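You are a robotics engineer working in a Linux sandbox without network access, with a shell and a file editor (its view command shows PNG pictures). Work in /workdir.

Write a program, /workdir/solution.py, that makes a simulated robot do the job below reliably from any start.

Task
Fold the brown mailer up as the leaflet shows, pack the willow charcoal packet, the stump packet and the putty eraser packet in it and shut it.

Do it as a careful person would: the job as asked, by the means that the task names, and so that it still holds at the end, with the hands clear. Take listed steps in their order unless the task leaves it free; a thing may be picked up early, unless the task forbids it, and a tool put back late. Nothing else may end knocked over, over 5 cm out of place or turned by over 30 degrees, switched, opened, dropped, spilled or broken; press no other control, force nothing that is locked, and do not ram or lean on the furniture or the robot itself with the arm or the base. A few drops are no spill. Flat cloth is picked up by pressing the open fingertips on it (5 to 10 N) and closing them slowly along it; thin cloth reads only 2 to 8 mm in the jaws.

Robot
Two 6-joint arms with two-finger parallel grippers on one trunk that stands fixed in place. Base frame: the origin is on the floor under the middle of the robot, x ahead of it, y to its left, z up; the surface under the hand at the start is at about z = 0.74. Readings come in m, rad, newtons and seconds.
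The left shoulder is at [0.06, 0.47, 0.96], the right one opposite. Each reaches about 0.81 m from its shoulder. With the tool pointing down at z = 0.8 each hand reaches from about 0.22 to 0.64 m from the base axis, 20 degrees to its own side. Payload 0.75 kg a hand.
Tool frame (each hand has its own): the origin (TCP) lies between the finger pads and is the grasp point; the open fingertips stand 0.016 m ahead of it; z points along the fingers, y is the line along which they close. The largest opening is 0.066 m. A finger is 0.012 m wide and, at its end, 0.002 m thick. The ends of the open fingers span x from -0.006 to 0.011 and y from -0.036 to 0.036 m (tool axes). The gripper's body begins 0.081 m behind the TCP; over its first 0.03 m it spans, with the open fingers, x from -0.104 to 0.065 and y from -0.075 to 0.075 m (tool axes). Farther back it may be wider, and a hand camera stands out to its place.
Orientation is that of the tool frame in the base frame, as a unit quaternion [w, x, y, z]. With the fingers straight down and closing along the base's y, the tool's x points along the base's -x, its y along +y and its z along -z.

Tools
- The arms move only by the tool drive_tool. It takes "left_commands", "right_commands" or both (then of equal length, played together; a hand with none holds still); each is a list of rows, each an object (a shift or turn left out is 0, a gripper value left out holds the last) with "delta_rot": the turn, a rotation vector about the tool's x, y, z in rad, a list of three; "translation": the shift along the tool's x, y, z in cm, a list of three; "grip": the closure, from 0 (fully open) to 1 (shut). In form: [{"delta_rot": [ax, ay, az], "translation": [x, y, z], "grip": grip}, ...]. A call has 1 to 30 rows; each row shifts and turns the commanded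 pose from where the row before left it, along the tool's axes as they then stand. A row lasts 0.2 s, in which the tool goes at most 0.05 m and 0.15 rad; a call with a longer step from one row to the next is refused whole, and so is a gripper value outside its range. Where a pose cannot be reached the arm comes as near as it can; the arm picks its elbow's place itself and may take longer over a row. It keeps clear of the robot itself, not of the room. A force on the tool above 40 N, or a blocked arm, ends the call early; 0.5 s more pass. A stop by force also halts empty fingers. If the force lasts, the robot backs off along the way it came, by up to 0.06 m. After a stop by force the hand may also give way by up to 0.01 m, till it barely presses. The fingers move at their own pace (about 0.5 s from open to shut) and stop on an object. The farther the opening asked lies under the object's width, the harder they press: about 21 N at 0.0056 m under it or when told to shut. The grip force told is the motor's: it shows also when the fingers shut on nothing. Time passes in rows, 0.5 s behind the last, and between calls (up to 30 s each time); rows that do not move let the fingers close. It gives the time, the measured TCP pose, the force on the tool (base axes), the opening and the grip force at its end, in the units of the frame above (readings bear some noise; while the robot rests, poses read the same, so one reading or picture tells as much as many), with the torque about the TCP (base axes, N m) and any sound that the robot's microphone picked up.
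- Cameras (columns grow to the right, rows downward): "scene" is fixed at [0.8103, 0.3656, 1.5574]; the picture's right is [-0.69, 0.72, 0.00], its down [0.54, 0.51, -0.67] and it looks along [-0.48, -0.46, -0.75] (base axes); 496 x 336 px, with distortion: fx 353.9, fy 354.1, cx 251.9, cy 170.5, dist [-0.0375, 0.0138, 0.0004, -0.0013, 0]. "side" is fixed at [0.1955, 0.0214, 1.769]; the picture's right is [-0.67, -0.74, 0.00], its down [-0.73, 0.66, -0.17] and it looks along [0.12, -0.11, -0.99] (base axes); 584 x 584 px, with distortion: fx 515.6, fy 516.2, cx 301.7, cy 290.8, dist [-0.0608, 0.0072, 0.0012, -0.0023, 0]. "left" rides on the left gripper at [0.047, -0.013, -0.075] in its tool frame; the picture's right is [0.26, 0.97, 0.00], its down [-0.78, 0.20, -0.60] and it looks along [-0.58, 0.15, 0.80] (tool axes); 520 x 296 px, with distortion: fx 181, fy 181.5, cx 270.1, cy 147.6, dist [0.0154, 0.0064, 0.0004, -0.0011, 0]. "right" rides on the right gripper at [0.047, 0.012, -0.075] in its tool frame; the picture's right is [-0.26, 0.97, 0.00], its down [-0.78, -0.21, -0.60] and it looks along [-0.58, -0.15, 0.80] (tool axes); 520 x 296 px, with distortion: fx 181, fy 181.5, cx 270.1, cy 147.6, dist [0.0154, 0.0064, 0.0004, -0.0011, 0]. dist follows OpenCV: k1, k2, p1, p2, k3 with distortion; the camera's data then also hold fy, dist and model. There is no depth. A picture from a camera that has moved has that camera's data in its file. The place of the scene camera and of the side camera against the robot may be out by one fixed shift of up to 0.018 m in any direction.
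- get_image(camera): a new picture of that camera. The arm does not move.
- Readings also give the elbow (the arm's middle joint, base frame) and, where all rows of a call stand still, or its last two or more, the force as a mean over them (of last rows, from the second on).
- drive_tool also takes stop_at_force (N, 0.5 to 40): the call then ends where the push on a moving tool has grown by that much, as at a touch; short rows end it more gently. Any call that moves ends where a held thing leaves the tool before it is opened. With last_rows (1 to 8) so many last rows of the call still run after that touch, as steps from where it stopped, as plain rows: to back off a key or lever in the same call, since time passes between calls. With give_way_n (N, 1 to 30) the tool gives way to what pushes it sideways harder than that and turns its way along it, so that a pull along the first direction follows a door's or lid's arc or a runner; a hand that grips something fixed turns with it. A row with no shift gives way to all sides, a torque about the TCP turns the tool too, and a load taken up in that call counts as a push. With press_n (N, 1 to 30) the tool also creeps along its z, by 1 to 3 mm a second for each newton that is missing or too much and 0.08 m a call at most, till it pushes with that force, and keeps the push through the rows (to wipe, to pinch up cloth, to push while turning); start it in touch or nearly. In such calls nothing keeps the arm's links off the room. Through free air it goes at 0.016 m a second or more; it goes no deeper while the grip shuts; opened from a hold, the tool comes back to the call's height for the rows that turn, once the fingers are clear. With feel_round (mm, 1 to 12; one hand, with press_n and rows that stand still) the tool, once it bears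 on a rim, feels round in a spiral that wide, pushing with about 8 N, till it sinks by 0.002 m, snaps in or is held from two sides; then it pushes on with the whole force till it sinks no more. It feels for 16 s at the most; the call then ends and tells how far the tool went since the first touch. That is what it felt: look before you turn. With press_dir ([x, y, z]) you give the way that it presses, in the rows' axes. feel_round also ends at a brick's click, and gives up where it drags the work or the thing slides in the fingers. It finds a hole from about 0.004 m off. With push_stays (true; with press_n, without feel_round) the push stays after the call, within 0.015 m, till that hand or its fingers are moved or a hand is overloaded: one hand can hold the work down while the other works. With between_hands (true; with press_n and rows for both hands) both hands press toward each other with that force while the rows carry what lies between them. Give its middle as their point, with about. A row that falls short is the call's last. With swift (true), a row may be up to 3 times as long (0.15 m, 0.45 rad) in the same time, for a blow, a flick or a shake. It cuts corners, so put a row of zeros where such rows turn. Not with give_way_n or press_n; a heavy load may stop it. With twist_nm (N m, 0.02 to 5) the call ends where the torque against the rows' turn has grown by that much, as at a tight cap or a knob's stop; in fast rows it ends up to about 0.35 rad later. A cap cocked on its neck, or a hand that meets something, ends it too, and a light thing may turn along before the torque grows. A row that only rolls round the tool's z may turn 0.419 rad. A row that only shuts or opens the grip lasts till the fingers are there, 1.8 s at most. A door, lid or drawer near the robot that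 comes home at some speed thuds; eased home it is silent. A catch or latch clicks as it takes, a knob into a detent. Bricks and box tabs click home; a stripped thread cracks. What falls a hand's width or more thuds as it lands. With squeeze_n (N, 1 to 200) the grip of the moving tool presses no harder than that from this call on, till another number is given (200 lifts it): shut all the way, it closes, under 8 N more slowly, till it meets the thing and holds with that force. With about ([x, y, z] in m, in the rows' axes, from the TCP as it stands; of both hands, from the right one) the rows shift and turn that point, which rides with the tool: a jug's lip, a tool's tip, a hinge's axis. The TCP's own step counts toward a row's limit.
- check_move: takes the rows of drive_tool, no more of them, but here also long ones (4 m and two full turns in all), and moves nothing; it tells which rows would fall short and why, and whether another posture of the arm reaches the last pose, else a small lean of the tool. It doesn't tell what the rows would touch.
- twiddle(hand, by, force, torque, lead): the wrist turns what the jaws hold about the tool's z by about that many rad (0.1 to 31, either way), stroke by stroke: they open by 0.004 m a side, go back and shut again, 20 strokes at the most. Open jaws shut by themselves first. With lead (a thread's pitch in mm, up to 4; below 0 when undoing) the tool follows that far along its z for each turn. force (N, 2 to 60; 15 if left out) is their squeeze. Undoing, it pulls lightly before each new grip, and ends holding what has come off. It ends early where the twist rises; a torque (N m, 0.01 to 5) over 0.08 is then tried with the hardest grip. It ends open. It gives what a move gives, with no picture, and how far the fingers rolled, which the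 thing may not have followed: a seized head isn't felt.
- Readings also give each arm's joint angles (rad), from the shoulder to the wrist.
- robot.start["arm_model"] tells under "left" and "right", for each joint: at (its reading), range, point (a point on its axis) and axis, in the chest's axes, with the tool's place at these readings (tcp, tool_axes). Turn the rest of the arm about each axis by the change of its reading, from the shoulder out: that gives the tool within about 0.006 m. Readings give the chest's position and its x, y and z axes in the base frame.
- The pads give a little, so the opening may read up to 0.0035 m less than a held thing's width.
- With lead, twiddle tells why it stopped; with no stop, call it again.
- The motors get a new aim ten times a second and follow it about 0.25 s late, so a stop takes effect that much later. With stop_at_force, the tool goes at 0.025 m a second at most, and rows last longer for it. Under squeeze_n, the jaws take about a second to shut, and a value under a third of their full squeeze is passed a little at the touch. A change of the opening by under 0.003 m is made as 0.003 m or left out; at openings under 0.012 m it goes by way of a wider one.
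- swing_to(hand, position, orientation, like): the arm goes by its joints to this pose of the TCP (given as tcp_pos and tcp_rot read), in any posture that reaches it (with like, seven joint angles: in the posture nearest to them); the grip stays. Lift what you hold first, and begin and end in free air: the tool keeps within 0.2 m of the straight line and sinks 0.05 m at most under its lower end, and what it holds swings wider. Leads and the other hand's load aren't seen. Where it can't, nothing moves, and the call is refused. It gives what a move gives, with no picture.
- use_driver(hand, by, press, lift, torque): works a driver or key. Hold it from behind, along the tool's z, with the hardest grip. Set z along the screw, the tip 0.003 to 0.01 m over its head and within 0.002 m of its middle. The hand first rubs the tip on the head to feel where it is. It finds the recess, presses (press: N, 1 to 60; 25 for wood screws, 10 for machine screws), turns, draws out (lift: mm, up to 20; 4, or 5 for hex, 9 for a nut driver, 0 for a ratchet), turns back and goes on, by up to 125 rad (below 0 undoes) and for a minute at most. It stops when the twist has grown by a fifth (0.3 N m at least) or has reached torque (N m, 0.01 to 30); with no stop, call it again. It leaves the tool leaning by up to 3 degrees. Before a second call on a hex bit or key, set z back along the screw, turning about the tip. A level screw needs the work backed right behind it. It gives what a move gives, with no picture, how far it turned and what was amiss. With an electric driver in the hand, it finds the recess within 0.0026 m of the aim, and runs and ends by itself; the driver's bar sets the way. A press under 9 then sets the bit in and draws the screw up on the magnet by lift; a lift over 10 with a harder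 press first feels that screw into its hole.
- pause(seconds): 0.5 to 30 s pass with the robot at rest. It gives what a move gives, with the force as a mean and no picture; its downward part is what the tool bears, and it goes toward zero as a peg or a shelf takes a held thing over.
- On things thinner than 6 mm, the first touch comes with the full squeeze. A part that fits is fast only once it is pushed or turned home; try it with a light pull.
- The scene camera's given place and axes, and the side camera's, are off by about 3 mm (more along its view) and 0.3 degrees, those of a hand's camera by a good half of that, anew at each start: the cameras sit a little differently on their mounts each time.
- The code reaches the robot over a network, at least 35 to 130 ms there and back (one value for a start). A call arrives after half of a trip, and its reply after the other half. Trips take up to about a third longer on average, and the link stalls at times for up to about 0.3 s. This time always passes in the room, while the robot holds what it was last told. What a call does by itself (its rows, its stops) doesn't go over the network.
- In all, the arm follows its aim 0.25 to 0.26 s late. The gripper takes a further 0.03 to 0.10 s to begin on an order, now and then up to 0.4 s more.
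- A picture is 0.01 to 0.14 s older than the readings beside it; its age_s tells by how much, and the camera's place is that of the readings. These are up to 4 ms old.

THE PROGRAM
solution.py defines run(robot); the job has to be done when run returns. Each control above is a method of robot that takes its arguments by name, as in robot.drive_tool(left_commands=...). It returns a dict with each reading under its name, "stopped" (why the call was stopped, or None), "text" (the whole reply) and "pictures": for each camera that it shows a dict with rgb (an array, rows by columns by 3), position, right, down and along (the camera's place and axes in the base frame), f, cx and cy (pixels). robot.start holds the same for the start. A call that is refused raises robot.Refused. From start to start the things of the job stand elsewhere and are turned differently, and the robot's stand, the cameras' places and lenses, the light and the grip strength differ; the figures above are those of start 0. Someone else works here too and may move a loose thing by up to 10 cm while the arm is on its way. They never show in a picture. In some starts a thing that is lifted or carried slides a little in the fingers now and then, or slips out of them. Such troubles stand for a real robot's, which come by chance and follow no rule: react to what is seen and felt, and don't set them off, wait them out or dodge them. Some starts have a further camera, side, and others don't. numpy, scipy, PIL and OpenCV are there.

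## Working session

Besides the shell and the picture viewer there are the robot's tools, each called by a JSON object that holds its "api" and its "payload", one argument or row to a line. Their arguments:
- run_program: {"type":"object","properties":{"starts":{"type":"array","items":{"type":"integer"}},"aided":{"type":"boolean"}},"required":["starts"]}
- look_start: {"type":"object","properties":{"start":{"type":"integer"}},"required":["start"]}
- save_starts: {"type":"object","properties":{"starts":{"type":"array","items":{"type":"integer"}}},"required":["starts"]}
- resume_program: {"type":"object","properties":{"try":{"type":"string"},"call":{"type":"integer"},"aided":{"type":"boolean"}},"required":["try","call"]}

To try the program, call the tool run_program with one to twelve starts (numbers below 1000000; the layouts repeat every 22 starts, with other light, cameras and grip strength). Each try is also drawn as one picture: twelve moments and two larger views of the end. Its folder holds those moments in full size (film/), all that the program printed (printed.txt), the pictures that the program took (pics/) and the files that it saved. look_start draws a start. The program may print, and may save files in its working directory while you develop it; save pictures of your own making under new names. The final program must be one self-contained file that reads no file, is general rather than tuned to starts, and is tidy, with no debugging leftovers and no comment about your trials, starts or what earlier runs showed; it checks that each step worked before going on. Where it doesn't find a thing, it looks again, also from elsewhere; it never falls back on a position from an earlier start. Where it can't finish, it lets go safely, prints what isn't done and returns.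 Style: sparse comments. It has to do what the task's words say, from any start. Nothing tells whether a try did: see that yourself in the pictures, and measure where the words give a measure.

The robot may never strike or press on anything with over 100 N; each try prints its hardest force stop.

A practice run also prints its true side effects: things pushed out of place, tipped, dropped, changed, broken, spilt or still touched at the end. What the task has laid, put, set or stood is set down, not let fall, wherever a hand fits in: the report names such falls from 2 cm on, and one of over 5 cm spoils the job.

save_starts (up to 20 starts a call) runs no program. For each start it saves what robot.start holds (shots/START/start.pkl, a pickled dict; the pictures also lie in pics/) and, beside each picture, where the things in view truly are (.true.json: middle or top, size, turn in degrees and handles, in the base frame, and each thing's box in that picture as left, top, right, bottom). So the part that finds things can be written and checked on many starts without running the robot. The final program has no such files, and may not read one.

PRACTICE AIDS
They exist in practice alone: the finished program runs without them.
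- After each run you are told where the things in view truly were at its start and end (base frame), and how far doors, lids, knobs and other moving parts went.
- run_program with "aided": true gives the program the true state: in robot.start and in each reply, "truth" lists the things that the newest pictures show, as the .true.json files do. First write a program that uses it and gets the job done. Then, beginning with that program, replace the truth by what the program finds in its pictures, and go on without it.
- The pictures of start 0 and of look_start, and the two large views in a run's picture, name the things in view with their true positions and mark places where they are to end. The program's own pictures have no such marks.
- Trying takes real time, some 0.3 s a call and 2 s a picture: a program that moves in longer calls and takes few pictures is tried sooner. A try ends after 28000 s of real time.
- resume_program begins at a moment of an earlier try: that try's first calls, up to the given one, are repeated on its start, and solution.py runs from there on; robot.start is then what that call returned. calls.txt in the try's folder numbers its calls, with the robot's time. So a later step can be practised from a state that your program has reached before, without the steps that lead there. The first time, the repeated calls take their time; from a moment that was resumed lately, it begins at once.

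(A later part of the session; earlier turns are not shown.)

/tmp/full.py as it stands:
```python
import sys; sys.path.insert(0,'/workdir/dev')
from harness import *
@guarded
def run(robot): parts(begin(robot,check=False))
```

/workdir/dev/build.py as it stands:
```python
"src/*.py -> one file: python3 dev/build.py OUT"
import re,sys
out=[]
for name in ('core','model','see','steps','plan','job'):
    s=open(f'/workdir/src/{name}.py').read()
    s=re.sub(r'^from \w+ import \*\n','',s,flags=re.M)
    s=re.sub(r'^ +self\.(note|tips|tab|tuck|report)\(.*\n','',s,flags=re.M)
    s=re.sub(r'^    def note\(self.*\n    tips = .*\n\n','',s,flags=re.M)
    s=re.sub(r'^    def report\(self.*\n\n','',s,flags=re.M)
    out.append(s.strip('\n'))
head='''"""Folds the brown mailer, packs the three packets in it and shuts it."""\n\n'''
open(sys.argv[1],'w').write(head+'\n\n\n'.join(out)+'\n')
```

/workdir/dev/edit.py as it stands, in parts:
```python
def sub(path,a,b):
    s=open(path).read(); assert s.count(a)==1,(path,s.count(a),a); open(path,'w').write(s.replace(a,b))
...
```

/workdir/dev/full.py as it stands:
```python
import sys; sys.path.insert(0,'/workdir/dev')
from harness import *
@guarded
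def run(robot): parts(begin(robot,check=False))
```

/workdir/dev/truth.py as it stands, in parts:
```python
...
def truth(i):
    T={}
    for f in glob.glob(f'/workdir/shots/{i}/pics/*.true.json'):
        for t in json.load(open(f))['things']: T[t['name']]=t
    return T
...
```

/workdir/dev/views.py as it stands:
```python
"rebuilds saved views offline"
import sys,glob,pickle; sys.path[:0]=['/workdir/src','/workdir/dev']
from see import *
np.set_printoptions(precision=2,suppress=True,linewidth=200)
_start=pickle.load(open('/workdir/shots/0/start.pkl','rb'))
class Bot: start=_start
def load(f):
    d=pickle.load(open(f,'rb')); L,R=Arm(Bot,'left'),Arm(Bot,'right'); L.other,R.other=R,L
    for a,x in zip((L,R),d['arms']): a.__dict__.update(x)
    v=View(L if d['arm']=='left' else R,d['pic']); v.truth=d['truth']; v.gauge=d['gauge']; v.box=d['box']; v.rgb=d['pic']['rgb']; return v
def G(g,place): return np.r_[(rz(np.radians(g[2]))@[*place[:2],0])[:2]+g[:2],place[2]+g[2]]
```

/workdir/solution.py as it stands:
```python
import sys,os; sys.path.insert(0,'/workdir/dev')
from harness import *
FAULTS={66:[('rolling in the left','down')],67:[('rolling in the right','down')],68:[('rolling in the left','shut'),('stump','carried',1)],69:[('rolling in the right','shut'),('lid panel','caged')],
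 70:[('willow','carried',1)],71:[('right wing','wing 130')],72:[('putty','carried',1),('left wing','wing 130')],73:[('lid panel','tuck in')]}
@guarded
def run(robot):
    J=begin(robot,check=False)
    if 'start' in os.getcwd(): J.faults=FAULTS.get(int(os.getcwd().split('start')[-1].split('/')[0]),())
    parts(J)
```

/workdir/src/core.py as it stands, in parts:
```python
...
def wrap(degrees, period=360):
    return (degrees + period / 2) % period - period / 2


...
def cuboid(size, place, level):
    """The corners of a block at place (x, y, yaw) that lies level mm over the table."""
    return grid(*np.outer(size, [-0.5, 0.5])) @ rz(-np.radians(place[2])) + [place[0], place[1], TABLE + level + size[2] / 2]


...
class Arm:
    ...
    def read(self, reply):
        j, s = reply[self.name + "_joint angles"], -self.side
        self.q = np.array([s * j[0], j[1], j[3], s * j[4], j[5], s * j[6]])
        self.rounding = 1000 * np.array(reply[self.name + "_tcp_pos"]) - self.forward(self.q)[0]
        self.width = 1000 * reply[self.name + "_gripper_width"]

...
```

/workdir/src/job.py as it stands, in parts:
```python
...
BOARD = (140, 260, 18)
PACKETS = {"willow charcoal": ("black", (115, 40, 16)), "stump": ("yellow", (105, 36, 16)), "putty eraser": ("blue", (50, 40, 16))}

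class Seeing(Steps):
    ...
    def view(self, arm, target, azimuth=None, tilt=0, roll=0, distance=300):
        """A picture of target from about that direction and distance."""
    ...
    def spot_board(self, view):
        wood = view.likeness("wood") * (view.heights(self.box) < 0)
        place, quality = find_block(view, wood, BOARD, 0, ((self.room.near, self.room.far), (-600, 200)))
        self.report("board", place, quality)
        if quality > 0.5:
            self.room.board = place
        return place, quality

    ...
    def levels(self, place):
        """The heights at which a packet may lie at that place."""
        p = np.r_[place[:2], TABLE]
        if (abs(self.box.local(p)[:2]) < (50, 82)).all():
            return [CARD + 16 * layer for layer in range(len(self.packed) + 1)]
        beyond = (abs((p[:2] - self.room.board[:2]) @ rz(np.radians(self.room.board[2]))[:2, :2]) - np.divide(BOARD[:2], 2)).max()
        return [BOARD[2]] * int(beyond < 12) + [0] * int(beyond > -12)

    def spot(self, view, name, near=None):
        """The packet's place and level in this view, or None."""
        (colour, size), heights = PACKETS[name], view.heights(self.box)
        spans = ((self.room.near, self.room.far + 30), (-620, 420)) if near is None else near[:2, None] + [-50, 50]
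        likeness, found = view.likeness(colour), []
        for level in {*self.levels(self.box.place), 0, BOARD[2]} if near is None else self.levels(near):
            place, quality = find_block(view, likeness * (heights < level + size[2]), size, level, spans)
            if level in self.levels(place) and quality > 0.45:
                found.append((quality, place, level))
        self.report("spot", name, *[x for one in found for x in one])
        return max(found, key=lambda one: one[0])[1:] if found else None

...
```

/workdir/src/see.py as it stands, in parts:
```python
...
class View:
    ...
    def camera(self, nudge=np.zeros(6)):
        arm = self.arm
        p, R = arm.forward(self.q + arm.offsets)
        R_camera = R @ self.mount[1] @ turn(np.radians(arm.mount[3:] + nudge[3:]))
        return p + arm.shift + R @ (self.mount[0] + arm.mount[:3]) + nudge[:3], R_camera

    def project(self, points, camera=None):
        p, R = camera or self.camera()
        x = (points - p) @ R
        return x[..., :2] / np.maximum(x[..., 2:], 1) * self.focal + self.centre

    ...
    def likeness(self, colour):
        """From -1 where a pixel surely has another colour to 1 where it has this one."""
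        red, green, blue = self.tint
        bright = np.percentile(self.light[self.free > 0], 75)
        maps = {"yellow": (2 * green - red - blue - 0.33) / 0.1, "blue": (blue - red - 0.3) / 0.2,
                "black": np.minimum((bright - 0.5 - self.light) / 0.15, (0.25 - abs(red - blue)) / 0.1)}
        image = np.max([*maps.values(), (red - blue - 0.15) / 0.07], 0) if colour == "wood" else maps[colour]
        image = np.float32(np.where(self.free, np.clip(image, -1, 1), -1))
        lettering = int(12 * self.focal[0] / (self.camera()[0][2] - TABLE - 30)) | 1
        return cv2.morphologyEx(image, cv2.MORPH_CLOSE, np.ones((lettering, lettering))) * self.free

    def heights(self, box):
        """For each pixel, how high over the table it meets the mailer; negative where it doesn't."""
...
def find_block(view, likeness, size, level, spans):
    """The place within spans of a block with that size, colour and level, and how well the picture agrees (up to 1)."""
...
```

```bash
cd /workdir && cp -r src old/src_093 && cat dev/edit.py && python3 - <<'E'
import sys; sys.path.insert(0,'dev')
from edit import *
sub('src/see.py','''        bright = np.percentile(self.light[self.free > 0], 75)
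        maps = {"yellow": (2 * green - red - blue - 0.33) / 0.1, "blue": (blue - red - 0.3) / 0.2,
                "black": np.minimum((bright - 0.5 - self.light) / 0.15, (0.25 - abs(red - blue)) / 0.1)}
        image = np.max([*maps.values(), (red - blue - 0.15) / 0.07], 0) if colour == "wood" else maps[colour]
        image = np.float32(np.where(self.free, np.clip(image, -1, 1), -1))
''','''        dark, neutral = np.percentile(self.light[self.free > 0], 75) - self.light, (0.25 - abs(red - blue)) / 0.1
        maps = {"yellow": (2 * green - red - blue - 0.33) / 0.1, "blue": (blue - red - 0.3) / 0.2,
                "black": np.minimum((dark - 0.5) / 0.15, neutral)}
        maps["board"] = np.max([*maps.values(), (red - blue - 0.15) / 0.07], 0)
        maps["grey"] = np.minimum((dark - 0.25) / 0.15, neutral)
        image = np.float32(np.where(self.free, np.clip(maps[colour], -1, 1), -1))
''')
sub('src/job.py','''view.likeness("wood")''','''view.likeness("board")''')
sub('src/job.py','''PACKETS = {"willow charcoal": ("black", (115, 40, 16)), "stump": ("yellow", (105, 36, 16)), "putty eraser": ("blue", (50, 40, 16))}''',
'''# The colours in which each packet may show, and its size.
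PACKETS = {"willow charcoal": (("black", "grey"), (115, 40, 16)), "stump": (("yellow",), (105, 36, 16)),
           "putty eraser": (("blue",), (50, 40, 16))}''')
sub('src/job.py','''        (colour, size), heights = PACKETS[name], view.heights(self.box)''','''        (colours, size), heights, found = PACKETS[name], view.heights(self.box), []''')
sub('src/job.py','''        likeness, found = view.likeness(colour), []
        for level in {*self.levels(self.box.place), 0, BOARD[2]} if near is None else self.levels(near):
            place, quality = find_block(view, likeness * (heights < level + size[2]), size, level, spans)
            if level in self.levels(place) and quality > 0.45:
                found.append((quality, place, level))
''','''        for likeness in map(view.likeness, colours):
            for level in {*self.levels(self.box.place), 0, BOARD[2]} if near is None else self.levels(near):
                place, quality = find_block(view, likeness * (heights < level + size[2]), size, level, spans)
                if level in self.levels(place) and quality > 0.45:
                    found.append((quality, place, level))
''')
E
cat > dev/respot.py <<'E'
import sys; sys.path[:0]=['/workdir/dev']
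from views import *
from job import PACKETS
from multiprocessing import Pool
def one(f):
    try: v=load(f)
    except Exception as e: return None
    t=v.truth.get('willow charcoal packet'); st=v.truth.get('stump packet')
    if not t or v.arm.name!='right' or t.get('tilt',0)>5: return None
    c=1000*np.array(t['centre']); pl=G(v.gauge,[c[0],c[1],t['yaw']]); lev=c[2]-748
    if lev>20: return None
    if st and abs(st['centre'][2]-0.767)<0.004 and lev<10: return None
    lev=18 if lev>10 else 2.8
    pts=cuboid((115,40,16),pl,lev)
    px=v.project(pts); m=np.zeros(v.free.shape,np.uint8); cv2.fillConvexPoly(m,cv2.convexHull(np.int32(px)),1)
    H=v.heights(v.box)
    vis=((m>0)&(v.free>0)&(H<lev+16)).sum()/ConvexHull(px).volume
    if vis<0.6: return None
    o=[]
    for col in ('black','grey'):
        L=v.likeness(col)*(H<lev+16)
        for spans in (pl[:2,None]+[-50,50],((190,680),(-620,420))):
            p,q=find_block(v,L,(115,40,16),lev,spans); e=p-pl; e[2]=wrap(e[2],180); o.append((q,*e))
    return f,lev,v.camera()[0][2]-TABLE,vis,np.array(o)
fs=sorted(glob.glob('runs/089_*/v0[3-5]*.pkl')+glob.glob('runs/093_*/v0[3-5]*.pkl')+glob.glob('runs/088_*/v0[3-5]*.pkl'))
R=[r for r in Pool(2).map(one,fs) if r]
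pickle.dump(R,open('v/respot.pkl','wb'))
print(len(R))
for r in R:
    o=r[4]
    if min(o[0,0],o[2,0])<0.62 or abs(o[:,1:]).max()>6: print(r[0][5:-4],'lev %.0f h %.0f vis %.2f'%r[1:4],*[np.round(x,2) for x in o[[0,2,3]]])
for nm,sel in (('close board',lambda r:r[1]>10 and r[2]<215),('far board',lambda r:r[1]>10 and r[2]>215),('box',lambda r:r[1]<10)):
    A=np.array([r[4] for r in R if sel(r)]); print(nm,len(A),'q',A[:,[0,2],0].mean(0),A[:,[0,2],0].min(0),'rms',np.sqrt((A[:,[0,2],1:]**2).mean(0)).ravel())
E
time python3 dev/respot.py
```

```text
def sub(path,a,b):
    s=open(path).read(); assert s.count(a)==1,(path,s.count(a),a); open(path,'w').write(s.replace(a,b))
def between(path,a,z,b):
    s=open(path).read(); i=s.index(a); j=s.index(z,i+1) if z else len(s); open(path,'w').write(s[:i]+b+s[j:])
121
088_start18/v0348 lev 18 h 346 vis 0.88 [ 0.82  1.73 -2.1   0.63] [ 0.68 11.67 -7.89  0.4 ] [ 0.69 11.77 -7.99  0.44]
088_start30/v0365 lev 18 h 350 vis 0.85 [ 0.8   2.94 -1.04 -0.05] [ 0.6   2.91 -0.4  -0.07] [ 0.6   2.98 -0.4   0.06]
088_start32/v0341 lev 18 h 344 vis 0.88 [ 0.61  5.06  2.33 -2.71] [ 0.62  4.66  3.75 -1.45] [ 0.63  4.81  3.71 -1.5 ]
088_start35/v0350 lev 18 h 198 vis 1.04 [ 0.94 -6.47 -2.63 -0.1 ] [ 0.81 -6.79 -2.48  0.03] [ 0.81 -6.83 -2.54  0.06]
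089_start53/v0380 lev 18 h 344 vis 0.89 [  0.69   8.   -10.69  -0.26] [  0.68  14.61 -19.45  -0.13] [  0.66  14.68 -19.51  -0.25]
089_start56/v0312 lev 18 h 350 vis 0.93 [ 0.58 -3.37 -2.63  0.56] [ 0.78 -3.28 -1.55 -0.3 ] [ 0.78 -3.33 -1.48 -0.15]
089_start58/v0309 lev 18 h 262 vis 0.83 [ 0.57  3.65 -3.17  2.74] [ 0.34  5.94 -2.57  0.71] [ 0.32  6.91 -2.48  2.45]
089_start58/v0317 lev 18 h 296 vis 0.71 [ 0.58 -0.26 -2.5  -1.31] [ 0.52  3.01 -2.34  1.29] [ 0.52  3.09 -2.26  1.41]
089_start58/v0324 lev 18 h 263 vis 1.04 [ 0.8   2.54 -1.29 -0.39] [ 0.63  6.38 -1.84 -0.81] [ 0.65  6.4  -1.87 -0.85]
089_start60/v0334 lev 18 h 156 vis 1.02 [ 0.84  0.12 -2.03 -0.07] [ 0.84  0.   -1.84 -0.3 ] [ 0.85 -0.1  -1.82 -0.28]
089_start65/v0327 lev 18 h 197 vis 1.03 [ 0.61  0.52 -0.74  0.15] [ 0.84  0.71 -0.19  0.29] [ 0.85  0.56 -0.21  0.12]
093_start67/v0345 lev 18 h 358 vis 0.93 [  0.23  45.23 -28.02  89.53] [  0.22  45.62 -30.24  89.07] [  0.22  45.82 -30.33  88.73]
093_start67/v0362 lev 18 h 380 vis 1.07 [ -0.05  15.7  -52.17  19.31] [  0.09  45.23 -26.64 -87.75] [  0.11  43.84 -33.55  81.65]
093_start67/v0377 lev 18 h 377 vis 1.07 [  0.03  10.89 -45.65  10.97] [  0.09  11.88 -46.23  13.3 ] [  0.09  11.94 -46.32  13.25]
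093_start67/v0390 lev 18 h 378 vis 1.08 [  0.01  11.81 -48.44  13.58] [  0.06  14.44 -47.91  16.5 ] [  0.05  14.39 -48.23  17.12]
093_start67/v0403 lev 18 h 380 vis 1.05 [  0.07  10.5  -45.81   8.92] [  0.12  10.96 -45.66   9.83] [  0.12  10.98 -45.68   9.85]
093_start67/v0416 lev 18 h 379 vis 1.07 [  0.05  11.17 -46.86   9.95] [  0.1   11.41 -46.55   9.56] [  0.1   11.45 -46.63   9.68]
093_start68/v0332 lev 18 h 366 vis 1.09 [ 0.66 -6.78 -3.25 -0.46] [ 0.64 -4.76 -4.52  0.72] [ 0.64 -5.08 -4.62  0.18]
093_start68/v0434 lev 18 h 344 vis 1.09 [ 0.68 -7.19 -3.54 -0.21] [ 0.66 -4.93 -4.18  0.52] [ 0.66 -4.94 -4.36  0.57]
093_start68/v0443 lev 18 h 193 vis 1.02 [ 0.84 -5.93 -1.42 -0.14] [ 0.85 -6.33 -1.45 -0.25] [ 0.85 -6.36 -1.47 -0.26]
093_start68/v0446 lev 18 h 147 vis 0.89 [ 0.73 -6.21 -1.19 -0.66] [ 0.81 -6.51 -4.39 -0.74] [ 0.67 -6.52 -4.96 -0.67]
093_start68/v0471 lev 18 h 345 vis 1.05 [ 0.8  -6.66 -1.35 -0.44] [ 0.82 -6.39 -0.18 -0.69] [ 0.82 -6.39 -0.12 -0.81]
093_start68/v0482 lev 18 h 155 vis 1.01 [ 0.86 -6.03 -0.32  0.17] [ 0.86 -5.97 -0.09  0.09] [ 0.86 -5.98 -0.1   0.11]
093_start68/v0533 lev 3 h 265 vis 0.72 [ 0.6  -0.12  0.12  0.2 ] [ 0.65 -0.12  0.12  0.2 ] [ 0.65 -0.17  0.13  0.12]
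093_start71/v0367 lev 18 h 344 vis 0.88 [ 0.62 -1.87  0.47  0.46] [ 0.72 -1.75  1.04 -0.11] [ 0.72 -1.7   1.01 -0.01]
093_start71/v0370 lev 18 h 199 vis 1.02 [ 0.43 -2.33 -1.66 -0.73] [ 0.87 -1.85 -1.31 -0.57] [ 0.87 -1.9  -1.32 -0.56]
093_start71/v0403 lev 18 h 202 vis 1.03 [ 0.44 -2.1  -1.51 -0.76] [ 0.86 -1.61 -1.12 -0.73] [ 0.86 -1.75 -1.14 -0.67]
093_start71/v0437 lev 18 h 201 vis 1.02 [ 0.34 -1.83 -1.5  -0.67] [ 0.86 -1.33 -1.17 -0.67] [ 0.86 -1.45 -1.23 -0.62]
093_start71/v0470 lev 18 h 201 vis 1.03 [ 0.38 -1.79 -1.67 -0.69] [ 0.87 -1.39 -1.3  -0.7 ] [ 0.87 -1.48 -1.39 -0.64]
093_start72/v0359 lev 18 h 348 vis 1.05 [ 0.8  -4.88 -1.38 -0.2 ] [ 0.61 -2.69 -2.52 -1.02] [ 0.61 -2.52 -2.48 -0.97]
093_start74/v0373 lev 18 h 200 vis 1.02 [ 0.59  3.8  -1.68  0.13] [ 0.83  3.85 -0.93  0.21] [ 0.85  3.8  -0.87  0.13]
093_start74/v0376 lev 18 h 155 vis 1.02 [ 0.61  3.89 -2.07 -0.12] [ 0.82  3.91 -2.76 -0.17] [ 0.85  3.77 -0.51 -0.04]
093_start75/v0361 lev 18 h 344 vis 0.89 [ 0.67  7.12 -9.94  0.07] [  0.64  12.75 -17.39  -0.04] [  0.61  12.84 -17.43  -0.07]
093_start75/v0367 lev 18 h 152 vis 0.99 [ 0.72  1.03 -2.09 -0.18] [ 0.83  0.55 -1.48 -0.13] [ 0.83  0.41 -1.37 -0.05]
093_start76/v0301 lev 18 h 260 vis 1.03 [ 0.74  6.29 -0.79  0.56] [ 0.77  5.66 -0.4  -1.06] [ 0.78  6.42 -0.55 -0.67]
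093_start76/v0317 lev 18 h 266 vis 1.02 [ 0.69  7.24 -0.78  0.57] [ 0.72  6.76 -0.67 -0.71] [ 0.72  6.87 -0.54 -0.8 ]
093_start76/v0362 lev 18 h 344 vis 0.75 [ 0.53  4.48  2.56 -4.25] [ 0.55  4.64  3.21 -3.52] [ 0.55  4.6   3.13 -3.42]
093_start77/v0382 lev 18 h 152 vis 0.91 [ 0.82 -3.85 -2.2  -0.29] [ 0.75 -6.17 -4.1  -0.21] [ 0.75 -6.23 -4.18 -0.17]
close board 56 q [0.82 0.84] [0.34 0.73] rms [3.1  1.63 0.42 3.18 1.69 0.4 ]
far board 61 q [0.68 0.68] [-0.05  0.06] rms [ 7.66 14.38 12.11  9.83 13.61 16.36]
box 4 q [0.78 0.79] [0.6  0.65] rms [1.81 2.92 0.51 1.81 2.92 0.51]
real	0m56.962s
user	1m50.436s
sys	0m2.095s
```

```bash
cd /workdir && python3 dev/dry.py 5 dev/full.py 2>&1 | tail -5; python3 dev/build.py solution.py && python3 -m pyflakes solution.py 2>&1 | head; python3 -c "
import ast;ast.parse(open('solution.py').read())"; wc -l solution.py; grep -n "report\|\.note\|\.tips\|\.tab(\|\.tuck(" solution.py
```

```text
    try: runpy.run_path(a[0] if a else '/workdir/solution.py')['run'](F)
         ~~~~~~~~~~~~~~^^^^^^^^^^^^^^^^^^^^^^^^^^^^^^^^^^^^^^^
  File "<frozen runpy>", line 293, in run_path
  File "<frozen runpy>", line 261, in _get_code_from_file
FileNotFoundError: [Errno 2] No such file or directory: '/tmp/dry/dev/full.py'
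python3.13: No module named pyflakes
1670 solution.py
```

```bash
cd /workdir && python3 dev/dry.py 5 /workdir/dev/full.py 2>&1 | tail -5; grep -c "" solution.py; python3 - <<'E'
import ast,builtins,re
s=open('/workdir/solution.py').read()
t=ast.parse(s)
defs=[n.name for n in ast.walk(t) if isinstance(n,(ast.FunctionDef,ast.ClassDef))]+[x.id for n in t.body if isinstance(n,ast.Assign) for tt in n.targets for x in ast.walk(tt) if isinstance(x,ast.Name)]
for d in set(defs):
    if len(re.findall(r'\b'+d+r'\b',s))<2: print('unused',d)
import collections
print([k for k,v in collections.Counter([n.name for n in t.body if isinstance(n,(ast.FunctionDef,ast.ClassDef))]+[x.id for n in t.body if isinstance(n,ast.Assign) for tt in n.targets for x in ast.walk(tt) if isinstance(x,ast.Name)]).items() if v>1])
E
```

```text
start 5  margins 15 14 16 17 16 13 6 21 15 17 26 14 14 14 14 14 14 9 time 971
    right back ear right_ear/at_side/sweep_ear | room 5 [401. -99. 778.]
1670
unused run
[]
```

{"api": "run_program", "payload": {
  "starts": [78,79,80,81,82,83,84,85,86,87,88,89]
}}

```text
start 78: the program ran to its end; ended at 1124 s after 467 calls; force stops 0; side effects: none; picture: runs/094_start78/film.png
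truly, at the start (base frame, m): brown mailer middle [0.353, 0.142, 0.741], turned -91.0 degrees; willow charcoal packet middle [0.336, -0.182, 0.766], turned 25.0 degrees; brown mailer inside top [0.357, 0.142, 0.743], turned -91.0 degrees; stump packet middle [0.372, -0.26, 0.766], turned 25.0 degrees; putty eraser packet middle [0.408, -0.337, 0.766], turned 25.0 degrees; brown mailer right outer wall middle [0.35, 0.022, 0.741], turned to -0.0 degrees (shut 90.0, open 0.0); goods board middle [0.372, -0.26, 0.749], turned 25.0 degrees; brown mailer right wall top middle [0.35, -0.013, 0.741], turned to -0.0 degrees (shut 90.0, open 0.0); brown mailer right front ear middle [0.269, 0.036, 0.741], turned to -0.0 degrees (shut 90.0, open 0.0); brown mailer right back ear middle [0.432, 0.033, 0.741], turned to 0.0 degrees (shut 90.0, open 0.0); brown mailer right inner wall middle [0.349, -0.047, 0.741], turned to -0.0 degrees (shut 90.0, open 0.0); brown mailer front wall middle [0.271, 0.144, 0.741], turned to 0.0 degrees (shut 90.0, open 0.0); brown mailer back wall middle [0.436, 0.14, 0.741], turned to -0.0 degrees (shut 90.0, open 0.0); brown mailer right lid wing middle [0.515, 0.038, 0.741], turned to 0.0 degrees (shut 90.0, open 0.0); brown mailer lid middle [0.518, 0.138, 0.741], turned to -0.0 degrees (shut 90.0, open 0.0); brown mailer left outer wall middle [0.356, 0.262, 0.741], turned to -0.0 degrees (shut 90.0, open 0.0)
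truly, at the end (base frame, m): brown mailer middle [0.37, 0.099, 0.741], turned -100.0 degrees; willow charcoal packet middle [0.363, 0.103, 0.751], turned -99.0 degrees; brown mailer inside top [0.374, 0.098, 0.743], turned -100.0 degrees; stump packet middle [0.36, 0.101, 0.767], turned -100.0 degrees; putty eraser packet middle [0.36, 0.101, 0.783], turned -100.0 degrees; goods board middle [0.372, -0.26, 0.749], turned 25.0 degrees; brown mailer left wall top middle [0.385, 0.183, 0.804], turned to 93.0 degrees (shut 90.0, open 0.0); brown mailer left front ear middle [0.356, 0.188, 0.772], turned to 89.5 degrees (shut 90.0, open 0.0)
truly, parts that move: brown mailer right outer wall turns from 90 (shut) to 0 (open) degrees: -0 at the start, -0 to 90.5 on the way, 89.6 at the end; brown mailer right wall top turns from 90 (shut) to 0 (open) degrees: -0 at the start, -0 to 98.5 on the way, 94 at the end; brown mailer right front ear turns from 90 (shut) to 0 (open) degrees: -0 at the start, -20.5 to 154.8 on the way, 89.5 at the end; brown mailer right back ear turns from 90 (shut) to 0 (open) degrees: 0 at the start, -10.6 to 161.3 on the way, 89.5 at the end; brown mailer right inner wall turns from 90 (shut) to 0 (open) degrees: -0 at the start, -0 to 100.6 on the way, 85.4 at the end; brown mailer front wall turns from 90 (shut) to 0 (open) degrees: 0 at the start, 0 to 145.4 on the way, 89.2 at the end; brown mailer back wall turns from 90 (shut) to 0 (open) degrees: -0 at the start, -0 to 142.8 on the way, 91.2 at the end; brown mailer right lid wing turns from 90 (shut) to 0 (open) degrees: 0 at the start, -0.4 to 172 on the way, 103.3 at the end
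The mailer is folded, packed and shut.

start 79: the program ran to its end; ended at 1136 s after 486 calls; force stops 0; side effects: none; picture: runs/094_start79/film.png
truly, at the start (base frame, m): brown mailer middle [0.404, 0.253, 0.741], turned -87.0 degrees; willow charcoal packet middle [0.52, -0.228, 0.766], turned -165.0 degrees; brown mailer inside top [0.408, 0.254, 0.743], turned -87.0 degrees; stump packet middle [0.498, -0.146, 0.766], turned -165.0 degrees; putty eraser packet middle [0.476, -0.064, 0.766], turned -165.0 degrees; brown mailer front wall middle [0.321, 0.249, 0.741], turned to 0.0 degrees (shut 90.0, open 0.0); brown mailer right front ear middle [0.327, 0.142, 0.741], turned to -0.0 degrees (shut 90.0, open 0.0); brown mailer right outer wall middle [0.409, 0.134, 0.741], turned to -0.0 degrees (shut 90.0, open 0.0); brown mailer right wall top middle [0.411, 0.099, 0.741], turned to -0.0 degrees (shut 90.0, open 0.0); brown mailer back wall middle [0.487, 0.258, 0.741], turned to -0.0 degrees (shut 90.0, open 0.0); brown mailer right back ear middle [0.49, 0.15, 0.741], turned to 0.0 degrees (shut 90.0, open 0.0); brown mailer left front ear middle [0.317, 0.357, 0.741], turned to -0.0 degrees (shut 90.0, open 0.0); brown mailer right inner wall middle [0.413, 0.065, 0.741], turned to -0.0 degrees (shut 90.0, open 0.0); brown mailer left outer wall middle [0.398, 0.373, 0.741], turned to -0.0 degrees (shut 90.0, open 0.0); goods board middle [0.498, -0.146, 0.749], turned -165.0 degrees; brown mailer left back ear middle [0.48, 0.365, 0.741], turned to 0.0 degrees (shut 90.0, open 0.0)
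truly, at the end (base frame, m): brown mailer middle [0.368, 0.087, 0.741], turned -99.0 degrees; willow charcoal packet middle [0.362, 0.092, 0.751], turned -99.0 degrees; stump packet middle [0.362, 0.094, 0.767], turned -100.0 degrees; putty eraser packet middle [0.363, 0.09, 0.783], turned -100.0 degrees
truly, parts that move: brown mailer front wall turns from 90 (shut) to 0 (open) degrees: 0 at the start, 0 to 144 on the way, 89.2 at the end; brown mailer right front ear turns from 90 (shut) to 0 (open) degrees: -0 at the start, -16.8 to 154.8 on the way, 89.5 at the end; brown mailer right outer wall turns from 90 (shut) to 0 (open) degrees: -0 at the start, -0 to 90.5 on the way, 89.6 at the end; brown mailer right wall top turns from 90 (shut) to 0 (open) degrees: -0 at the start, -0.1 to 97.8 on the way, 80.9 at the end; brown mailer back wall turns from 90 (shut) to 0 (open) degrees: -0 at the start, -0 to 142 on the way, 91.2 at the end; brown mailer right back ear turns from 90 (shut) to 0 (open) degrees: 0 at the start, -8.9 to 156.8 on the way, 89.5 at the end; brown mailer left front ear turns from 90 (shut) to 0 (open) degrees: -0 at the start, -21.9 to 153.3 on the way, 89.4 at the end; brown mailer right inner wall turns from 90 (shut) to 0 (open) degrees: -0 at the start, -0.2 to 109.4 on the way, 98.4 at the end
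The mailer is folded, packed and shut.

start 80: the program ran to its end; ended at 1127 s after 504 calls; force stops 0; side effects: none; picture: runs/094_start80/film.png
truly, at the start (base frame, m): brown mailer middle [0.346, 0.265, 0.741], turned -97.0 degrees; willow charcoal packet middle [0.578, -0.121, 0.766], turned -81.0 degrees; brown mailer inside top [0.35, 0.265, 0.743], turned -97.0 degrees; stump packet middle [0.494, -0.134, 0.766], turned -81.0 degrees; putty eraser packet middle [0.41, -0.147, 0.766], turned -81.0 degrees; brown mailer back wall middle [0.428, 0.255, 0.741], turned to -0.0 degrees (shut 90.0, open 0.0); brown mailer left back ear middle [0.44, 0.362, 0.741], turned to 0.0 degrees (shut 90.0, open 0.0); brown mailer left outer wall middle [0.36, 0.384, 0.741], turned to -0.0 degrees (shut 90.0, open 0.0); brown mailer front wall middle [0.264, 0.275, 0.741], turned to 0.0 degrees (shut 90.0, open 0.0); brown mailer left wall top middle [0.364, 0.419, 0.741], turned to -0.0 degrees (shut 90.0, open 0.0); brown mailer lid middle [0.509, 0.246, 0.741], turned to -0.0 degrees (shut 90.0, open 0.0); brown mailer left front ear middle [0.278, 0.382, 0.741], turned to -0.0 degrees (shut 90.0, open 0.0); goods board middle [0.494, -0.134, 0.749], turned -81.0 degrees; brown mailer left lid wing middle [0.521, 0.345, 0.741], turned to 0.0 degrees (shut 90.0, open 0.0); brown mailer right back ear middle [0.414, 0.149, 0.741], turned to 0.0 degrees (shut 90.0, open 0.0); brown mailer left inner wall middle [0.368, 0.453, 0.741], turned to -0.0 degrees (shut 90.0, open 0.0)
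truly, at the end (base frame, m): brown mailer middle [0.377, 0.121, 0.741], turned -95.0 degrees; willow charcoal packet middle [0.371, 0.122, 0.751], turned -94.0 degrees; brown mailer inside top [0.381, 0.121, 0.743], turned -95.0 degrees; stump packet middle [0.368, 0.123, 0.767], turned -96.0 degrees; brown mailer left wall top middle [0.384, 0.206, 0.804], turned to 94.7 degrees (shut 90.0, open 0.0); brown mailer left front ear middle [0.355, 0.209, 0.772], turned to 89.5 degrees (shut 90.0, open 0.0); brown mailer left outer wall middle [0.384, 0.209, 0.773], turned to 89.6 degrees (shut 90.0, open 0.0); brown mailer left inner wall middle [0.384, 0.202, 0.773], turned to 84.7 degrees (shut 90.0, open 0.0); brown mailer left lid wing middle [0.385, 0.198, 0.779], turned to 90.2 degrees (shut 90.0, open 0.0); brown mailer left back ear middle [0.412, 0.204, 0.771], turned to 89.5 degrees (shut 90.0, open 0.0)
truly, parts that move: brown mailer back wall turns from 90 (shut) to 0 (open) degrees: -0 at the start, -0 to 141.8 on the way, 91.2 at the end; brown mailer left back ear turns from 90 (shut) to 0 (open) degrees: 0 at the start, -22.3 to 152.8 on the way, 89.5 at the end; brown mailer left outer wall turns from 90 (shut) to 0 (open) degrees: -0 at the start, -0 to 90.5 on the way, 89.6 at the end; brown mailer front wall turns from 90 (shut) to 0 (open) degrees: 0 at the start, 0 to 144.7 on the way, 89.2 at the end; brown mailer left wall top turns from 90 (shut) to 0 (open) degrees: -0 at the start, -0 to 98.4 on the way, 94.7 at the end; brown mailer lid turns from 90 (shut) to 0 (open) degrees: -0 at the start, -77.9 to 91.5 on the way, 91.5 at the end; brown mailer left front ear turns from 90 (shut) to 0 (open) degrees: -0 at the start, -22.2 to 155.3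 on the way, 89.5 at the end; brown mailer left lid wing turns from 90 (shut) to 0 (open) degrees: 0 at the start, -0.1 to 150.7 on the way, 90.2 at the end
packing the stump packet: the stump packet is not where it was
The mailer is folded, packed and shut.

start 81: the program ran to its end; ended at 1161 s after 489 calls; force stops 0; side effects: none; picture: runs/094_start81/film.png
truly, at the start (base frame, m): brown mailer middle [0.351, 0.236, 0.741], turned -123.0 degrees; willow charcoal packet middle [0.495, -0.308, 0.766], turned -175.0 degrees; brown mailer inside top [0.355, 0.234, 0.743], turned -123.0 degrees; stump packet middle [0.487, -0.223, 0.766], turned -175.0 degrees; putty eraser packet middle [0.479, -0.138, 0.766], turned -175.0 degrees; brown mailer back wall middle [0.421, 0.191, 0.741], turned to -0.0 degrees (shut 90.0, open 0.0); brown mailer right back ear middle [0.361, 0.101, 0.741], turned to 0.0 degrees (shut 90.0, open 0.0); brown mailer lid middle [0.489, 0.146, 0.741], turned to -0.0 degrees (shut 90.0, open 0.0); brown mailer right outer wall middle [0.286, 0.135, 0.741], turned to -0.0 degrees (shut 90.0, open 0.0); brown mailer right lid wing middle [0.435, 0.063, 0.741], turned to 0.0 degrees (shut 90.0, open 0.0); brown mailer left back ear middle [0.478, 0.282, 0.741], turned to 0.0 degrees (shut 90.0, open 0.0); brown mailer front wall middle [0.282, 0.281, 0.741], turned to 0.0 degrees (shut 90.0, open 0.0); brown mailer right inner wall middle [0.249, 0.077, 0.741], turned to -0.0 degrees (shut 90.0, open 0.0); brown mailer left lid wing middle [0.544, 0.23, 0.741], turned to 0.0 degrees (shut 90.0, open 0.0); brown mailer tuck flap middle [0.554, 0.104, 0.741], turned to -0.0 degrees (shut 90.0, open 0.0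); brown mailer left outer wall middle [0.417, 0.337, 0.741], turned to -0.0 degrees (shut 90.0, open 0.0)
truly, at the end (base frame, m): brown mailer middle [0.345, 0.117, 0.741], turned -95.0 degrees; willow charcoal packet middle [0.337, 0.125, 0.751], turned -96.0 degrees; stump packet middle [0.337, 0.123, 0.767], turned -98.0 degrees; putty eraser packet middle [0.336, 0.125, 0.783], turned -98.0 degrees; brown mailer left wall top middle [0.353, 0.202, 0.804], turned to 94.5 degrees (shut 90.0, open 0.0); brown mailer left front ear middle [0.324, 0.204, 0.772], turned to 89.5 degrees (shut 90.0, open 0.0); brown mailer left outer wall middle [0.353, 0.205, 0.773], turned to 89.6 degrees (shut 90.0, open 0.0); brown mailer left inner wall middle [0.353, 0.198, 0.773], turned to 84.8 degrees (shut 90.0, open 0.0); brown mailer left lid wing middle [0.354, 0.193, 0.779], turned to 89.9 degrees (shut 90.0, open 0.0); brown mailer left back ear middle [0.381, 0.199, 0.771], turned to 89.5 degrees (shut 90.0, open 0.0)
truly, parts that move: brown mailer back wall turns from 90 (shut) to 0 (open) degrees: -0 at the start, -0 to 142.9 on the way, 91.2 at the end; brown mailer right back ear turns from 90 (shut) to 0 (open) degrees: 0 at the start, -10.5 to 164.6 on the way, 89.5 at the end; brown mailer lid turns from 90 (shut) to 0 (open) degrees: -0 at the start, -76.9 to 91.5 on the way, 91.4 at the end; brown mailer right outer wall turns from 90 (shut) to 0 (open) degrees: -0 at the start, -0 to 90.5 on the way, 89.6 at the end; brown mailer right lid wing turns from 90 (shut) to 0 (open) degrees: 0 at the start, 0 to 172 on the way, 103.3 at the end; brown mailer left back ear turns from 90 (shut) to 0 (open) degrees: 0 at the start, -23.6 to 157.3 on the way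, 89.5 at the end; brown mailer front wall turns from 90 (shut) to 0 (open) degrees: 0 at the start, -0.5 to 145.2 on the way, 89.2 at the end; brown mailer right inner wall turns from 90 (shut) to 0 (open) degrees: -0 at the start, -0.1 to 108.6 on the way, 90.8 at the end
The mailer is folded, packed and shut.

start 82: the program ran to its end; ended at 1114 s after 462 calls; force stops 0; side effects: none; picture: runs/094_start82/film.png
truly, at the start (base frame, m): brown mailer middle [0.32, 0.079, 0.741], turned -100.0 degrees; willow charcoal packet middle [0.43, -0.411, 0.766], turned 171.0 degrees; brown mailer inside top [0.324, 0.079, 0.743], turned -100.0 degrees; stump packet middle [0.444, -0.327, 0.766], turned 171.0 degrees; putty eraser packet middle [0.458, -0.243, 0.766], turned 171.0 degrees; goods board middle [0.444, -0.327, 0.749], turned 171.0 degrees; brown mailer right inner wall middle [0.288, -0.107, 0.741], turned to -0.0 degrees (shut 90.0, open 0.0); brown mailer right wall top middle [0.294, -0.073, 0.741], turned to -0.0 degrees (shut 90.0, open 0.0); brown mailer right outer wall middle [0.3, -0.039, 0.741], turned to -0.0 degrees (shut 90.0, open 0.0); brown mailer right front ear middle [0.221, -0.013, 0.741], turned to -0.0 degrees (shut 90.0, open 0.0); brown mailer front wall middle [0.239, 0.094, 0.741], turned to 0.0 degrees (shut 90.0, open 0.0); brown mailer right back ear middle [0.382, -0.041, 0.741], turned to 0.0 degrees (shut 90.0, open 0.0); brown mailer back wall middle [0.402, 0.065, 0.741], turned to -0.0 degrees (shut 90.0, open 0.0); brown mailer right lid wing middle [0.465, -0.048, 0.741], turned to 0.0 degrees (shut 90.0, open 0.0); brown mailer left front ear middle [0.259, 0.199, 0.741], turned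 to -0.0 degrees (shut 90.0, open 0.0); brown mailer left outer wall middle [0.341, 0.198, 0.741], turned to -0.0 degrees (shut 90.0, open 0.0)
truly, at the end (base frame, m): brown mailer middle [0.382, 0.099, 0.741], turned -95.0 degrees; willow charcoal packet middle [0.378, 0.103, 0.751], turned 85.0 degrees; brown mailer inside top [0.386, 0.099, 0.743], turned -95.0 degrees; stump packet middle [0.379, 0.101, 0.767], turned 83.0 degrees; putty eraser packet middle [0.378, 0.102, 0.783], turned 84.0 degrees; goods board middle [0.444, -0.327, 0.749], turned 171.0 degrees; brown mailer left wall top middle [0.389, 0.184, 0.805], turned to 86.2 degrees (shut 90.0, open 0.0); brown mailer left front ear middle [0.36, 0.187, 0.772], turned to 89.5 degrees (shut 90.0, open 0.0)
truly, parts that move: brown mailer right inner wall turns from 90 (shut) to 0 (open) degrees: -0 at the start, -0 to 109.6 on the way, 87 at the end; brown mailer right wall top turns from 90 (shut) to 0 (open) degrees: -0 at the start, -0 to 98.5 on the way, 92.3 at the end; brown mailer right outer wall turns from 90 (shut) to 0 (open) degrees: -0 at the start, -0 to 90.5 on the way, 89.6 at the end; brown mailer right front ear turns from 90 (shut) to 0 (open) degrees: -0 at the start, -20.5 to 155.9 on the way, 89.5 at the end; brown mailer front wall turns from 90 (shut) to 0 (open) degrees: 0 at the start, 0 to 145.5 on the way, 89.2 at the end; brown mailer right back ear turns from 90 (shut) to 0 (open) degrees: 0 at the start, -10.8 to 163 on the way, 89.5 at the end; brown mailer back wall turns from 90 (shut) to 0 (open) degrees: -0 at the start, -0 to 143.1 on the way, 91.2 at the end; brown mailer right lid wing turns from 90 (shut) to 0 (open) degrees: 0 at the start, 0 to 172 on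 the way, 103.3 at the end
The mailer is folded, packed and shut.

start 83: the program ran to its end; ended at 1130 s after 476 calls; force stops 0; side effects: none; picture: runs/094_start83/film.png
truly, at the start (base frame, m): brown mailer middle [0.358, 0.082, 0.741], turned -81.0 degrees; willow charcoal packet middle [0.508, -0.258, 0.766], turned -31.0 degrees; brown mailer inside top [0.362, 0.083, 0.743], turned -81.0 degrees; stump packet middle [0.464, -0.33, 0.766], turned -31.0 degrees; putty eraser packet middle [0.42, -0.403, 0.766], turned -31.0 degrees; brown mailer front wall middle [0.276, 0.069, 0.741], turned to 0.0 degrees (shut 90.0, open 0.0); brown mailer right front ear middle [0.295, -0.037, 0.741], turned to -0.0 degrees (shut 90.0, open 0.0); brown mailer right outer wall middle [0.377, -0.037, 0.741], turned to -0.0 degrees (shut 90.0, open 0.0); brown mailer right wall top middle [0.383, -0.071, 0.741], turned to -0.0 degrees (shut 90.0, open 0.0); goods board middle [0.464, -0.33, 0.749], turned -31.0 degrees; brown mailer right inner wall middle [0.388, -0.104, 0.741], turned to -0.0 degrees (shut 90.0, open 0.0); brown mailer left front ear middle [0.26, 0.175, 0.741], turned to -0.0 degrees (shut 90.0, open 0.0); brown mailer back wall middle [0.44, 0.095, 0.741], turned to -0.0 degrees (shut 90.0, open 0.0); brown mailer right back ear middle [0.456, -0.011, 0.741], turned to 0.0 degrees (shut 90.0, open 0.0); brown mailer left outer wall middle [0.339, 0.2, 0.741], turned to -0.0 degrees (shut 90.0, open 0.0); brown mailer left wall top middle [0.333, 0.235, 0.741], turned to -0.0 degrees (shut 90.0, open 0.0)
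truly, at the end (base frame, m): brown mailer middle [0.387, 0.098, 0.741], turned -101.0 degrees; willow charcoal packet middle [0.383, 0.107, 0.751], turned -99.0 degrees; brown mailer inside top [0.391, 0.097, 0.743], turned -101.0 degrees; stump packet middle [0.383, 0.104, 0.767], turned -101.0 degrees; putty eraser packet middle [0.382, 0.108, 0.783], turned -101.0 degrees; goods board middle [0.464, -0.33, 0.749], turned -31.0 degrees; brown mailer left wall top middle [0.403, 0.182, 0.805], turned to 87.4 degrees (shut 90.0, open 0.0); brown mailer left front ear middle [0.374, 0.187, 0.772], turned to 89.4 degrees (shut 90.0, open 0.0)
truly, parts that move: brown mailer front wall turns from 90 (shut) to 0 (open) degrees: 0 at the start, 0 to 145.3 on the way, 89.2 at the end; brown mailer right front ear turns from 90 (shut) to 0 (open) degrees: -0 at the start, -20.1 to 155.4 on the way, 89.4 at the end; brown mailer right outer wall turns from 90 (shut) to 0 (open) degrees: -0 at the start, -0 to 90.5 on the way, 89.6 at the end; brown mailer right wall top turns from 90 (shut) to 0 (open) degrees: -0 at the start, -0 to 98.4 on the way, 87.5 at the end; brown mailer right inner wall turns from 90 (shut) to 0 (open) degrees: -0 at the start, -0 to 109.5 on the way, 91.9 at the end; brown mailer left front ear turns from 90 (shut) to 0 (open) degrees: -0 at the start, -22.6 to 151.6 on the way, 89.4 at the end; brown mailer back wall turns from 90 (shut) to 0 (open) degrees: -0 at the start, -0 to 142.2 on the way, 91.2 at the end; brown mailer right back ear turns from 90 (shut) to 0 (open) degrees: 0 at the start, -9.1 to 166.2 on the way, 89.5 at the end
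The mailer is folded, packed and shut.

start 84: the program ran to its end; ended at 1123 s after 491 calls; force stops 0; side effects: none; picture: runs/094_start84/film.png
truly, at the start (base frame, m): brown mailer middle [0.331, 0.278, 0.741], turned -97.0 degrees; willow charcoal packet middle [0.351, -0.181, 0.766], turned 149.0 degrees; brown mailer inside top [0.335, 0.278, 0.743], turned -97.0 degrees; stump packet middle [0.395, -0.108, 0.766], turned 149.0 degrees; putty eraser packet middle [0.439, -0.035, 0.766], turned 149.0 degrees; goods board middle [0.395, -0.108, 0.749], turned 149.0 degrees; brown mailer right inner wall middle [0.307, 0.091, 0.741], turned to -0.0 degrees (shut 90.0, open 0.0); brown mailer back wall middle [0.413, 0.268, 0.741], turned to -0.0 degrees (shut 90.0, open 0.0); brown mailer right back ear middle [0.398, 0.161, 0.741], turned to 0.0 degrees (shut 90.0, open 0.0); brown mailer right outer wall middle [0.316, 0.159, 0.741], turned to -0.0 degrees (shut 90.0, open 0.0); brown mailer right wall top middle [0.311, 0.125, 0.741], turned to -0.0 degrees (shut 90.0, open 0.0); brown mailer front wall middle [0.249, 0.289, 0.741], turned to 0.0 degrees (shut 90.0, open 0.0); brown mailer right front ear middle [0.236, 0.182, 0.741], turned to -0.0 degrees (shut 90.0, open 0.0); brown mailer lid middle [0.494, 0.257, 0.741], turned to -0.0 degrees (shut 90.0, open 0.0); brown mailer right lid wing middle [0.481, 0.158, 0.741], turned to 0.0 degrees (shut 90.0, open 0.0); brown mailer left back ear middle [0.426, 0.375, 0.741], turned to 0.0 degrees (shut 90.0, open 0.0)
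truly, at the end (base frame, m): brown mailer middle [0.327, 0.132, 0.741], turned -108.0 degrees; willow charcoal packet middle [0.324, 0.135, 0.751], turned 72.0 degrees; brown mailer inside top [0.331, 0.131, 0.743], turned -108.0 degrees; stump packet middle [0.324, 0.132, 0.767], turned 71.0 degrees; putty eraser packet middle [0.323, 0.134, 0.783], turned 73.0 degrees; brown mailer left wall top middle [0.354, 0.213, 0.804], turned to 94.1 degrees (shut 90.0, open 0.0); brown mailer left front ear middle [0.326, 0.222, 0.772], turned to 89.5 degrees (shut 90.0, open 0.0); brown mailer left outer wall middle [0.355, 0.217, 0.773], turned to 89.6 degrees (shut 90.0, open 0.0); brown mailer left inner wall middle [0.352, 0.21, 0.773], turned to 85.2 degrees (shut 90.0, open 0.0); brown mailer left lid wing middle [0.353, 0.206, 0.779], turned to 89.1 degrees (shut 90.0, open 0.0); brown mailer left back ear middle [0.38, 0.205, 0.771], turned to 89.5 degrees (shut 90.0, open 0.0)
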